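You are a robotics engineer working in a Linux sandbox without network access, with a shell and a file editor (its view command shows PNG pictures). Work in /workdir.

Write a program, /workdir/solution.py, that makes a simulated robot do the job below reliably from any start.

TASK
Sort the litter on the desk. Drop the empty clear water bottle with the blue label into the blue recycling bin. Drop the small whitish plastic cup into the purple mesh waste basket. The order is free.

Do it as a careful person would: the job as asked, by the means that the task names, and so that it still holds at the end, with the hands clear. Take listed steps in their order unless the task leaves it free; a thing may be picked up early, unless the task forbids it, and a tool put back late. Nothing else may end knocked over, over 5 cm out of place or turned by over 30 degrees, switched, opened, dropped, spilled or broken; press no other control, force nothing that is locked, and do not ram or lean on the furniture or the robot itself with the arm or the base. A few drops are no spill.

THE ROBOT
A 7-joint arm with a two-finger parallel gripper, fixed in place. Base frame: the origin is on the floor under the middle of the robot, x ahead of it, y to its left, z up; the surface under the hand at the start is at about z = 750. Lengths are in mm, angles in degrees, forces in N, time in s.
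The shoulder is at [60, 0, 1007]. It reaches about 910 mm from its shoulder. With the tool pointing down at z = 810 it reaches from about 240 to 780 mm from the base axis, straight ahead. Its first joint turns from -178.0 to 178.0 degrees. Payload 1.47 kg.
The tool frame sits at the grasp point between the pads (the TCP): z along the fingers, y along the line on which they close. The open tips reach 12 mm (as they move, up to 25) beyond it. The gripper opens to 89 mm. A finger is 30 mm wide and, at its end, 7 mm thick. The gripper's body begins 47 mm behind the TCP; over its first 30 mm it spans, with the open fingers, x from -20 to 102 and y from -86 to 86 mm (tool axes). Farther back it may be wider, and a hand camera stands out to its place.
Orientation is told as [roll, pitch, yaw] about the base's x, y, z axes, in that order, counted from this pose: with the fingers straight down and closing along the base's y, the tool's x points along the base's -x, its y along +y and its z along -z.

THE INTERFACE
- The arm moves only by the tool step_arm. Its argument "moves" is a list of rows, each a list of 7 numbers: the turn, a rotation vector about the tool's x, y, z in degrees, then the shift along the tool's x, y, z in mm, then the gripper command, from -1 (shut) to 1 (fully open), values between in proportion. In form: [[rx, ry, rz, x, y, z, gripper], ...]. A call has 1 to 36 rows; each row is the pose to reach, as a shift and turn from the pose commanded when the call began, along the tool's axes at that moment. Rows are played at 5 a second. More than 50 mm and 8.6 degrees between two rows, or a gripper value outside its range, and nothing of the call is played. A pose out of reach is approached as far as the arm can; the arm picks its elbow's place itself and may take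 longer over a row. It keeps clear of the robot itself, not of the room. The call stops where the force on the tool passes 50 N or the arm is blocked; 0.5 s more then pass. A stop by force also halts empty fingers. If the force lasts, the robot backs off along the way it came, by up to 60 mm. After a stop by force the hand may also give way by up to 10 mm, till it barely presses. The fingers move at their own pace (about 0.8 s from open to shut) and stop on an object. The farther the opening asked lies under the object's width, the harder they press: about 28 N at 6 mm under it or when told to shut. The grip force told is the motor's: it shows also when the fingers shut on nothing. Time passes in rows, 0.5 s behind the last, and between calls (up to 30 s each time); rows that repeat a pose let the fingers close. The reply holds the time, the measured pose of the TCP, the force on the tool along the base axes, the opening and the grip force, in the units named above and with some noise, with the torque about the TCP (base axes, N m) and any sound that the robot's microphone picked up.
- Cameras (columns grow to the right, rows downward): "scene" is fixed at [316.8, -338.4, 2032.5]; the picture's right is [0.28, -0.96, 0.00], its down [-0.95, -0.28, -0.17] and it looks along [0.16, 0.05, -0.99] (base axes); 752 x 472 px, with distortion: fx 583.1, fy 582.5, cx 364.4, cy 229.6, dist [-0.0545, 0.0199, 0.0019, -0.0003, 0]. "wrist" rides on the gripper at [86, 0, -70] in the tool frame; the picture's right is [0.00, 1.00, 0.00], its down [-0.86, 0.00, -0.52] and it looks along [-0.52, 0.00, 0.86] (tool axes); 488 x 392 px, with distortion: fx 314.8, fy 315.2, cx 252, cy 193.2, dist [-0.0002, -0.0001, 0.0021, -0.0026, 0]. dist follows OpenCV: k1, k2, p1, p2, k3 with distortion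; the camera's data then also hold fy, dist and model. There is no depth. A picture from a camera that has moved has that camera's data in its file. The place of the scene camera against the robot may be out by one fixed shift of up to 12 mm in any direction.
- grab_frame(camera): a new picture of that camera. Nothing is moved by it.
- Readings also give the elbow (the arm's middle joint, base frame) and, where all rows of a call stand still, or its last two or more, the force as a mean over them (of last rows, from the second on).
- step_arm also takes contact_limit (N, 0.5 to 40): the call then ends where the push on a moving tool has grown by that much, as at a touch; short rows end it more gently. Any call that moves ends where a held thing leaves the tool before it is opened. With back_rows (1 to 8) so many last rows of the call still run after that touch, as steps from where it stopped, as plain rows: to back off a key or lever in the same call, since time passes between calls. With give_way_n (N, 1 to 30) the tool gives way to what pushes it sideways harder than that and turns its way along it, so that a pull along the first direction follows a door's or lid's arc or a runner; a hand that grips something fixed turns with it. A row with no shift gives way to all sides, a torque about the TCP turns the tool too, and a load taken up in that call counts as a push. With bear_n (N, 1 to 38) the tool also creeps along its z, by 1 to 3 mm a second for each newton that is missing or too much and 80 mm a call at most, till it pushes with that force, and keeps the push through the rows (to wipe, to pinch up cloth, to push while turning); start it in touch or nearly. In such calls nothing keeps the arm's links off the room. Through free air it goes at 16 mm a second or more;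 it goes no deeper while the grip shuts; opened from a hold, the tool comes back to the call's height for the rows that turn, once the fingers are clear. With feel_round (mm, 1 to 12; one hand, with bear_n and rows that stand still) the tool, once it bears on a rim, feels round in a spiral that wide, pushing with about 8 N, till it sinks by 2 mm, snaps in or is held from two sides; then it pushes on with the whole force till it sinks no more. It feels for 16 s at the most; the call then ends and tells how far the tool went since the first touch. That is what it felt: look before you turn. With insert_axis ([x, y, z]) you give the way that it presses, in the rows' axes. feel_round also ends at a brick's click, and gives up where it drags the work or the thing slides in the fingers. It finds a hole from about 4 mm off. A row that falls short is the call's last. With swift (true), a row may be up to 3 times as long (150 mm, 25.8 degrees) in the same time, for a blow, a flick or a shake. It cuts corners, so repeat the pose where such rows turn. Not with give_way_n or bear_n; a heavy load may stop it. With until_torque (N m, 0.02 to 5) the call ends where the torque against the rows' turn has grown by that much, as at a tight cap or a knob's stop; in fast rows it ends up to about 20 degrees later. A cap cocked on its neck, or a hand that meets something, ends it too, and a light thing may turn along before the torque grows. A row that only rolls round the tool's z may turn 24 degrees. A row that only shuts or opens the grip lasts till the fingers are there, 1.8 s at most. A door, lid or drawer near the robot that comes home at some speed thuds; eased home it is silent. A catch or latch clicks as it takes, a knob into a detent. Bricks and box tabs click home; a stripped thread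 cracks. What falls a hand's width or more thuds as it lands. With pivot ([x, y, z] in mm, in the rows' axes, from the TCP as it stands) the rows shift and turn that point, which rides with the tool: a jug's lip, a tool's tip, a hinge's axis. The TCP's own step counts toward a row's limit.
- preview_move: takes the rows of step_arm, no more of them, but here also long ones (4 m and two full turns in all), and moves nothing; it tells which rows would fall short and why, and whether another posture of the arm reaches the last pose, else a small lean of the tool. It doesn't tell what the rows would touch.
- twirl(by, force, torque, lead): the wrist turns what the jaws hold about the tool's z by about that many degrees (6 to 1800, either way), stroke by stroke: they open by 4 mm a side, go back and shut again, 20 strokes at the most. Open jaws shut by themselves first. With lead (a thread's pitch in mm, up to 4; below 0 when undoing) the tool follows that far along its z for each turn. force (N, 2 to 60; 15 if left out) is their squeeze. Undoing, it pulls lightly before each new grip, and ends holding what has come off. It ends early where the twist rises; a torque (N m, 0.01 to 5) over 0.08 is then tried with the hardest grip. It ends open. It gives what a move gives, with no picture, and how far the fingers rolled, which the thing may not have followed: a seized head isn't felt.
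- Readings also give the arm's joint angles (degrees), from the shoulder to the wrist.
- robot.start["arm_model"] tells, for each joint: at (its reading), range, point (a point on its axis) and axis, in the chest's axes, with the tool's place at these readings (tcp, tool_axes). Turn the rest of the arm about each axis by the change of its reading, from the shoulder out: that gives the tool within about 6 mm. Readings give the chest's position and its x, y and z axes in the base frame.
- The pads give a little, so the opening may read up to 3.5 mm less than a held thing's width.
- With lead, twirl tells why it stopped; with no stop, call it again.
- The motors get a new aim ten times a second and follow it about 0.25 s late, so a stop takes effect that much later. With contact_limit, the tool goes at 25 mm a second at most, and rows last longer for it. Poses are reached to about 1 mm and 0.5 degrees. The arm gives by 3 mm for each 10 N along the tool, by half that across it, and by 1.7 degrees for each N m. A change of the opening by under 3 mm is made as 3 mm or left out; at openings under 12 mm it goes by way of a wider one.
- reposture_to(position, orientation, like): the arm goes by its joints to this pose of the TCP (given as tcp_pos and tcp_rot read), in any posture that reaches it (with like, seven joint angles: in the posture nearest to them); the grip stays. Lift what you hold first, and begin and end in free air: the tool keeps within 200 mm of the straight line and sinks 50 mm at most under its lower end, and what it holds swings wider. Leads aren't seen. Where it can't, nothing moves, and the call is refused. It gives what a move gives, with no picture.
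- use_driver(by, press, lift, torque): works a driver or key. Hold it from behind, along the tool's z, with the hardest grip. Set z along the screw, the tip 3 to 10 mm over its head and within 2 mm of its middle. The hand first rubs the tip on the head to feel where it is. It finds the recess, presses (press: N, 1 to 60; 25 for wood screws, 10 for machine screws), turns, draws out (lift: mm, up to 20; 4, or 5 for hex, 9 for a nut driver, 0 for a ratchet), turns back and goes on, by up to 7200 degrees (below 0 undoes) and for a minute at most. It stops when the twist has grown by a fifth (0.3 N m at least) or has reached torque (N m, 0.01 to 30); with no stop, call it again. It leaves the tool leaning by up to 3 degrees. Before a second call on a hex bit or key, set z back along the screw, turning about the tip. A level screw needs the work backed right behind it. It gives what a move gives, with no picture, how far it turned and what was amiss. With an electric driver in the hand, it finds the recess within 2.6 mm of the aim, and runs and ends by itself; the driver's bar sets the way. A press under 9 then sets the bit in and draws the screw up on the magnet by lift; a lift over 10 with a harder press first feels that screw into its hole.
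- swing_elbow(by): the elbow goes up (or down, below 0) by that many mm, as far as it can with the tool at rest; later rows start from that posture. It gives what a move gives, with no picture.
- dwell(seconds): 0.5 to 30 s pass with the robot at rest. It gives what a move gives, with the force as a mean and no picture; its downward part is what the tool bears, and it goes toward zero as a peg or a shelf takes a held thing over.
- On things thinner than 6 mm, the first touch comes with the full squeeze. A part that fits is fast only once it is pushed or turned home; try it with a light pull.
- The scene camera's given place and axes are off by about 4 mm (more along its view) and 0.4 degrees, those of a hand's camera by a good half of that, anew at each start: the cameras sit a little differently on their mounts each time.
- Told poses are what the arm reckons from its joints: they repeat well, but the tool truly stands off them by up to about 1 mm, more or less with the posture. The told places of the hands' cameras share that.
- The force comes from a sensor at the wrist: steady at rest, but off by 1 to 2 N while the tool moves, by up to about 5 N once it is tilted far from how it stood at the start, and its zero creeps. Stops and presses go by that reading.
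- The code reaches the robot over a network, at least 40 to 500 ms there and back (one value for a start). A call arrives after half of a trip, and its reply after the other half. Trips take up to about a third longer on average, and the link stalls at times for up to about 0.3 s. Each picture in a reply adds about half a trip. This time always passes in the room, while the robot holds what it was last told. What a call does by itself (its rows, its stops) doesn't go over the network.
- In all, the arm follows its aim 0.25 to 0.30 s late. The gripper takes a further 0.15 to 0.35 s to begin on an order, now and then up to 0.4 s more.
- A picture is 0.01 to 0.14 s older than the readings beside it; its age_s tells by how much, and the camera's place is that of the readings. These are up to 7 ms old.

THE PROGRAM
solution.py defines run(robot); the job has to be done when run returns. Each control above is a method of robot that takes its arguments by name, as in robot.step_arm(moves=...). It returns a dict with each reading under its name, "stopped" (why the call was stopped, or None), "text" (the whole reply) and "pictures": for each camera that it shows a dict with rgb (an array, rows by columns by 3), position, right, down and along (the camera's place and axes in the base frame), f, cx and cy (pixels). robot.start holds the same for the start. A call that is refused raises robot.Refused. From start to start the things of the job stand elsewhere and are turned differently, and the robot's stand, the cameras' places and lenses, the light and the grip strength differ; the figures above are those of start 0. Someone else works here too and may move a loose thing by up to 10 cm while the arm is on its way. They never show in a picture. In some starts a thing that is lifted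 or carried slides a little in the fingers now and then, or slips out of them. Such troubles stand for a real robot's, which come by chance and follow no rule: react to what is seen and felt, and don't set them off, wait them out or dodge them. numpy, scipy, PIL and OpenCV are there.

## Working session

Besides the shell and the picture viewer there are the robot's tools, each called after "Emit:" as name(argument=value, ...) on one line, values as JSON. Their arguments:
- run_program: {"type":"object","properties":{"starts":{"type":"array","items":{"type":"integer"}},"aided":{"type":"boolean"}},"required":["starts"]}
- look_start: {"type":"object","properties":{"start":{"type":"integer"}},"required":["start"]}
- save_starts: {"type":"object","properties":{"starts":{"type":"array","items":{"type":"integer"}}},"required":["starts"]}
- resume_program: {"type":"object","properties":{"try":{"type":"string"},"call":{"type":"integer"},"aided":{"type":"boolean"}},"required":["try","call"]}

Start 0 reads:
clock: 0.0
tcp_pos: [319.2, 28.2, 1289.5]
tcp_rot: [-0.1, 0.0, 0.1]
contact_force: [0.0, 0.0, 0.0]
torque: [0.0, 0.0, 0.0]
gripper_width: 88.8
finger_force: 0.0
joint angles: [74.9, -34.2, -30.7, 81.9, -21.0, 126.5, -144.3]
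elbow: [52.9, -129.9, 1274.9]
chest position: [-0.0, -0.0, 1006.9]
chest axes: [[1.0, -0.0002, 0.0], [0.0002, 1.0, 0.0], [0.0, 0.0, 1.0]]
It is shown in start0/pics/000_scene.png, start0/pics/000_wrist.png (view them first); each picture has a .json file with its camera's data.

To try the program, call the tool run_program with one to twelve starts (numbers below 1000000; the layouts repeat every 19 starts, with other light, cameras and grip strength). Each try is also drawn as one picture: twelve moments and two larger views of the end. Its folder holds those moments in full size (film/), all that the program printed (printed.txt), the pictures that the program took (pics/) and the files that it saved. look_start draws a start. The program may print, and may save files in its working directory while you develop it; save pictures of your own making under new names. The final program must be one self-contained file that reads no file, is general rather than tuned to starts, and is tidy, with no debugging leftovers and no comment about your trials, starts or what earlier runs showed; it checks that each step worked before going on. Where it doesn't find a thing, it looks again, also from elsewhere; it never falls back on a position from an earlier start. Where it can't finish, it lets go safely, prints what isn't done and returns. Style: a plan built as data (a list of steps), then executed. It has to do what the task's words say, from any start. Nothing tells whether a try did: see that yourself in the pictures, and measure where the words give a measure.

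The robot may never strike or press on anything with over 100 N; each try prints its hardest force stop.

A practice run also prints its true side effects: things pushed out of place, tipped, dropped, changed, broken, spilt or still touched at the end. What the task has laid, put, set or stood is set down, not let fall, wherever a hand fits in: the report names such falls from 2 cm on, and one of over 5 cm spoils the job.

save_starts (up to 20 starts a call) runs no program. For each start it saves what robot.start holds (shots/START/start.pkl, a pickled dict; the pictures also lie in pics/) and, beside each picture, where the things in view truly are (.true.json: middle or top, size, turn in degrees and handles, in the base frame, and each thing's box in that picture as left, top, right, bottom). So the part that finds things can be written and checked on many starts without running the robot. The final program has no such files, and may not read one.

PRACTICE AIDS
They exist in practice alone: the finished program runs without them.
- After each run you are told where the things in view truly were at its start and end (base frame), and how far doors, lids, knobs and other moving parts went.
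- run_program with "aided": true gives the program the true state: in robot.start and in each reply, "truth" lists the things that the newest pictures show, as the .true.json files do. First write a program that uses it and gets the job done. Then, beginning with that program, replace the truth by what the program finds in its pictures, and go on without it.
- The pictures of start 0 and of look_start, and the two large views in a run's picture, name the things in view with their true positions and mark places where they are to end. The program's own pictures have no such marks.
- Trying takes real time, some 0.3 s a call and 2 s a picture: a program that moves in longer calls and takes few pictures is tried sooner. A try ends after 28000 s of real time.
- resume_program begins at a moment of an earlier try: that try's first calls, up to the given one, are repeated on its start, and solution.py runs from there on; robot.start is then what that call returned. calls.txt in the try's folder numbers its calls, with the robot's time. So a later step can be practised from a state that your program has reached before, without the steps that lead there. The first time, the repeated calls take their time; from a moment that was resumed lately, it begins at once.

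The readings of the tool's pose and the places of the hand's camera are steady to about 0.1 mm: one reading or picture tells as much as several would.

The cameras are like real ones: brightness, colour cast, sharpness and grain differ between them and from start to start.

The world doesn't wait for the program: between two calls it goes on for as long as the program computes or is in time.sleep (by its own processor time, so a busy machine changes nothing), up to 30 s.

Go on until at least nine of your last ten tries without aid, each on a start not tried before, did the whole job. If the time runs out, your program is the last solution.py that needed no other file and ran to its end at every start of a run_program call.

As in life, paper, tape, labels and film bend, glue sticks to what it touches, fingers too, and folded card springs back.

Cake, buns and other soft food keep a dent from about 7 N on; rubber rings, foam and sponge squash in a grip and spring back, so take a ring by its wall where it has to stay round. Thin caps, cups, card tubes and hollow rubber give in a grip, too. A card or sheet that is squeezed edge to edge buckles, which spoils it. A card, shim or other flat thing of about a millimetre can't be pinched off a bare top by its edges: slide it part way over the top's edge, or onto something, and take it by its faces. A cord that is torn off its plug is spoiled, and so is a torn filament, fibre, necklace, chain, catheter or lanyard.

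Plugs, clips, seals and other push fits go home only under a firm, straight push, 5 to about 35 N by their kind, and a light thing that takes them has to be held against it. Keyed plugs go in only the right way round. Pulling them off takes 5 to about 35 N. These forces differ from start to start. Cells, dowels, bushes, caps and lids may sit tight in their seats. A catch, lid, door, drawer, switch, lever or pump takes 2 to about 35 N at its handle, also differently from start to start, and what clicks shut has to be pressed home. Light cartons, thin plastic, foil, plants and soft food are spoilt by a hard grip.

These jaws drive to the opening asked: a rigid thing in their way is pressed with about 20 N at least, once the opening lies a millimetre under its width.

```bash
cd /workdir; ls -laR . | head -50; for f in start0/pics/*.json; do echo $f; cat $f; echo; done; python3 -c "import cv2, scipy, numpy, sys; print(cv2.__version__, scipy.__version__, numpy.__version__, sys.version)"; nproc; free -g
```

```text
.:
total 16
drwxr-xr-x  4 agent agent 4096 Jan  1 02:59 .
drwxr-xr-x 22 root  root  4096 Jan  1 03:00 ..
drwxr-xr-x  2 agent agent 4096 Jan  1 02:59 pics
drwxr-xr-x  3 agent agent 4096 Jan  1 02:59 start0

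./pics:
total 8
drwxr-xr-x 2 agent agent 4096 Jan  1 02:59 .
drwxr-xr-x 4 agent agent 4096 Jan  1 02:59 ..

./start0:
total 12
drwxr-xr-x 3 agent agent 4096 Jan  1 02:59 .
drwxr-xr-x 4 agent agent 4096 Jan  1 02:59 ..
drwxr-xr-x 2 agent agent 4096 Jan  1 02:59 pics

./start0/pics:
total 836
drwxr-xr-x 2 agent agent   4096 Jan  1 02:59 .
drwxr-xr-x 3 agent agent   4096 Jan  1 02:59 ..
-rw-r--r-- 1 agent agent    275 Jan  1  1970 000_scene.json
-rw-r--r-- 1 agent agent 570582 Jan  1  1970 000_scene.png
-rw-r--r-- 1 agent agent    271 Jan  1  1970 000_wrist.json
-rw-r--r-- 1 agent agent 265122 Jan  1  1970 000_wrist.png
start0/pics/000_scene.json
{"position": [316.8, -338.4, 2032.5], "right": [0.2815, -0.9596, 0.0], "down": [-0.9454, -0.2773, -0.171], "along": [0.1641, 0.0481, -0.9853], "f": 583.1, "cx": 364.4, "cy": 229.6, "fy": 582.5, "dist": [-0.0545, 0.0199, 0.0019, -0.0003, 0], "model": "radial", "age_s": 0.096}
start0/pics/000_wrist.json
{"position": [233.0, 28.5, 1360.3], "right": [-0.0018, 1.0, -0.0023], "down": [0.856, 0.0028, 0.5169], "along": [0.5169, -0.001, -0.856], "f": 314.8, "cx": 252.0, "cy": 193.2, "fy": 315.2, "dist": [-0.0002, -0.0001, 0.0021, -0.0026, 0], "model": "radial", "age_s": 0.112}
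4.12.0 1.16.1 2.3.5 3.13.15 (main, Aug  5 2026, 12:25:43) [GCC 15.3.0]
2
               total        used        free      shared  buff/cache   available
Mem:               3           0           3           0           0           3
Swap:              0           0           0
```

View /workdir/start0/pics/000_scene.png

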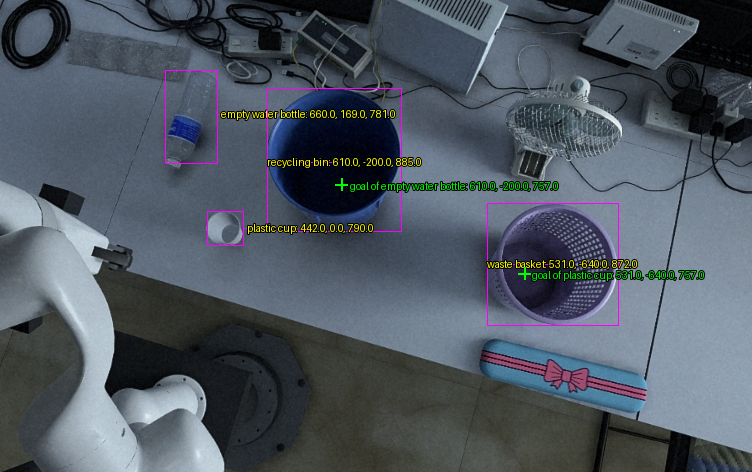

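View /workdir/start0/pics/000_wrist.png

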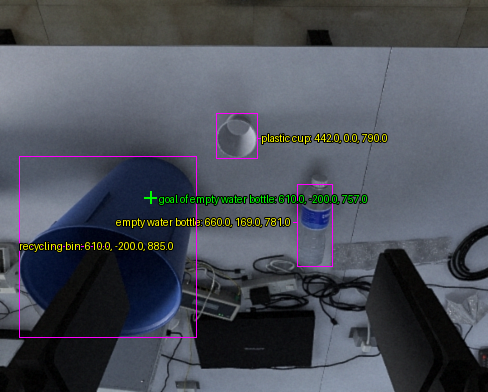

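Emit:
save_starts(starts=[0,1,2,3,4,5,6,7,8,9,10,11,12,13,14,15,16,17,18])

```text
shots/0: start.pkl, pics/000_scene.true.json, pics/000_wrist.true.json
shots/1: start.pkl, pics/000_scene.true.json, pics/000_wrist.true.json
shots/2: start.pkl, pics/000_scene.true.json, pics/000_wrist.true.json
shots/3: start.pkl, pics/000_scene.true.json, pics/000_wrist.true.json
shots/4: start.pkl, pics/000_scene.true.json, pics/000_wrist.true.json
shots/5: start.pkl, pics/000_scene.true.json, pics/000_wrist.true.json
shots/6: start.pkl, pics/000_scene.true.json, pics/000_wrist.true.json
shots/7: start.pkl, pics/000_scene.true.json, pics/000_wrist.true.json
shots/8: start.pkl, pics/000_scene.true.json, pics/000_wrist.true.json
shots/9: start.pkl, pics/000_scene.true.json, pics/000_wrist.true.json
shots/10: start.pkl, pics/000_scene.true.json, pics/000_wrist.true.json
shots/11: start.pkl, pics/000_scene.true.json, pics/000_wrist.true.json
shots/12: start.pkl, pics/000_scene.true.json, pics/000_wrist.true.json
shots/13: start.pkl, pics/000_scene.true.json, pics/000_wrist.true.json
shots/14: start.pkl, pics/000_scene.true.json, pics/000_wrist.true.json
shots/15: start.pkl, pics/000_scene.true.json, pics/000_wrist.true.json
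shots/16: start.pkl, pics/000_scene.true.json, pics/000_wrist.true.json
shots/17: start.pkl, pics/000_scene.true.json, pics/000_wrist.true.json
shots/18: start.pkl, pics/000_scene.true.json, pics/000_wrist.true.json
```

```bash
cd /workdir; ls -R shots/0; cat shots/0/pics/000_scene.true.json; echo; cat shots/0/pics/000_wrist.true.json; echo; python3 -c "
import pickle
d=pickle.load(open('shots/0/start.pkl','rb'))
for k,v in d.items():
    if k=='pictures':
        for c,p in v.items():
            print(c,{kk:(vv.shape if hasattr(vv,'shape') and kk=='rgb' else vv) for kk,vv in p.items()})
    else: print(k,repr(v))
"
```

```text
shots/0:
pics
start.pkl

shots/0/pics:
000_scene.json
000_scene.png
000_scene.true.json
000_wrist.json
000_wrist.png
000_wrist.true.json
{"time_s": 0.0, "things": [{"name": "empty water bottle", "centre": [660.0, 169.0, 781.0], "size": [63.0, 63.0, 220.0], "yaw": 89.0, "tilt": 90, "foot_top_z": [742.0, 819.0], "box": [165, 70, 217, 163]}, {"name": "recycling bin", "centre": [610.0, -200.0, 885.0], "size": [240.0, 240.0, 270.0], "yaw": -90.0, "tilt": 0, "foot_top_z": [750.0, 1020.0], "box": [267, 88, 401, 231]}, {"name": "plastic cup", "centre": [442.0, 0.0, 790.0], "size": [68.0, 66.0, 80.0], "yaw": 134.0, "tilt": 0, "foot_top_z": [750.0, 830.0], "box": [207, 211, 243, 245]}, {"name": "waste basket", "centre": [531.0, -640.0, 872.0], "size": [222.0, 222.0, 243.0], "yaw": 84.0, "tilt": 0, "foot_top_z": [750.0, 993.0], "box": [487, 203, 618, 325]}]}
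{"time_s": 0.0, "things": [{"name": "empty water bottle", "centre": [660.0, 169.0, 781.0], "size": [63.0, 63.0, 220.0], "yaw": 89.0, "tilt": 90, "foot_top_z": [742.0, 819.0], "box": [297, 184, 332, 266]}, {"name": "recycling bin", "centre": [610.0, -200.0, 885.0], "size": [240.0, 240.0, 270.0], "yaw": -90.0, "tilt": 0, "foot_top_z": [750.0, 1020.0], "box": [19, 156, 196, 337]}, {"name": "plastic cup", "centre": [442.0, 0.0, 790.0], "size": [68.0, 66.0, 80.0], "yaw": 134.0, "tilt": 0, "foot_top_z": [750.0, 830.0], "box": [216, 113, 257, 158]}, {"name": "waste basket", "centre": [531.0, -640.0, 872.0], "size": [222.0, 222.0, 243.0], "yaw": 84.0, "tilt": 0, "foot_top_z": [750.0, 993.0]}]}
stopped None
text 'clock: 0.0\ntcp_pos: [319.2, 28.2, 1289.5]\ntcp_rot: [-0.1, 0.0, 0.1]\ncontact_force: [0.0, 0.0, 0.0]\ntorque: [0.0, 0.0, 0.0]\ngripper_width: 88.8\nfinger_force: 0.0\njoint angles: [74.9, -34.2, -30.7, 81.9, -21.0, 126.5, -144.3]\nelbow: [52.9, -129.9, 1274.9]\nchest position: [-0.0, -0.0, 1006.9]\nchest axes: [[1.0, -0.0002, 0.0], [0.0002, 1.0, 0.0], [0.0, 0.0, 1.0]]'
clock 0.0
tcp_pos [319.2, 28.2, 1289.5]
tcp_rot [-0.1, 0.0, 0.1]
contact_force [0.0, 0.0, 0.0]
torque [0.0, 0.0, 0.0]
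gripper_width 88.8
finger_force 0.0
joint angles [74.9, -34.2, -30.7, 81.9, -21.0, 126.5, -144.3]
elbow [52.9, -129.9, 1274.9]
chest position [-0.0, -0.0, 1006.9]
chest axes [[1.0, -0.0002, 0.0], [0.0002, 1.0, 0.0], [0.0, 0.0, 1.0]]
scene {'position': array([ 316.8, -338.4, 2032.5]), 'right': array([ 0.2815, -0.9596,  0.    ]), 'down': array([-0.9454, -0.2773, -0.171 ]), 'along': array([ 0.1641,  0.0481, -0.9853]), 'f': 583.1, 'cx': 364.4, 'cy': 229.6, 'fy': 582.5, 'dist': array([-0.0545,  0.0199,  0.0019, -0.0003,  0.    ]), 'model': 'radial', 'age_s': 0.096, 'rgb': (472, 752, 3)}
wrist {'position': array([ 233. ,   28.5, 1360.3]), 'right': array([-0.0018,  1.    , -0.0023]), 'down': array([0.856 , 0.0028, 0.5169]), 'along': array([ 0.5169, -0.001 , -0.856 ]), 'f': 314.8, 'cx': 252.0, 'cy': 193.2, 'fy': 315.2, 'dist': array([-0.0002, -0.0001,  0.0021, -0.0026,  0.    ]), 'model': 'radial', 'age_s': 0.112, 'rgb': (392, 488, 3)}
arm_model {'at': [74.91, -34.19, -30.75, 81.95, -21.02, 126.49, -144.25], 'range': [[-175.0, 175.0], [-116.0, 118.0], [-175.0, 175.0], [-3.0, 181.0], [-175.0, 175.0], [-95.0, 178.0], [-175.0, 175.0]], 'point': [[60.0, 0.0, 0.0], [60.0, 0.0, 0.0], [17.1, -159.0, 242.4], [52.8, -129.9, 267.7], [257.3, -16.0, 529.4], [257.3, -16.0, 529.4], [318.9, 28.4, 432.4]], 'axis': [[0.0, 0.0, 1.0], [-0.9655, 0.2604, 0.0], [-0.1463, -0.5426, 0.8272], [-0.7197, 0.6321, 0.2873], [0.6515, 0.4718, 0.5941], [-0.5857, 0.8105, -0.0014], [0.0002, -0.0016, -1.0]], 'slides': [False, False, False, False, False, False, False], 'tcp': [319.0, 28.2, 282.6], 'tool_axes': [[-1.0, -0.0018, -0.0002], [-0.0018, 1.0, -0.0016], [0.0002, -0.0016, -1.0]]}
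```

```bash
cd /workdir; mkdir -p dev; cat > dev/mont.py <<'E'
import pickle,sys,cv2,numpy as np
def mont(ims,cols,name):
    h=max(i.shape[0] for i in ims); w=max(i.shape[1] for i in ims)
    rows=(len(ims)+cols-1)//cols
    M=np.zeros((rows*h,cols*w,3),np.uint8)
    for k,i in enumerate(ims):
        M[k//cols*h:k//cols*h+i.shape[0],k%cols*w:k%cols*w+i.shape[1]]=i
    cv2.imwrite(name,M[...,::-1])
if __name__=='__main__':
    for cam,cols,n in (('scene',2,6),('wrist',4,12)):
        ims=[]
        for s in range(19):
            d=pickle.load(open(f'shots/{s}/start.pkl','rb'))
            im=np.array(d['pictures'][cam]['rgb']).copy()
            cv2.putText(im,str(s),(5,25),0,0.9,(255,255,0),2)
            ims.append(im)
        for k in range(0,19,n):
            mont(ims[k:k+n],cols,f'dev/m_{cam}_{k}.png')
E
python3 dev/mont.py; ls dev
```

```text
m_scene_0.png
m_scene_12.png
m_scene_18.png
m_scene_6.png
m_wrist_0.png
m_wrist_12.png
mont.py
```

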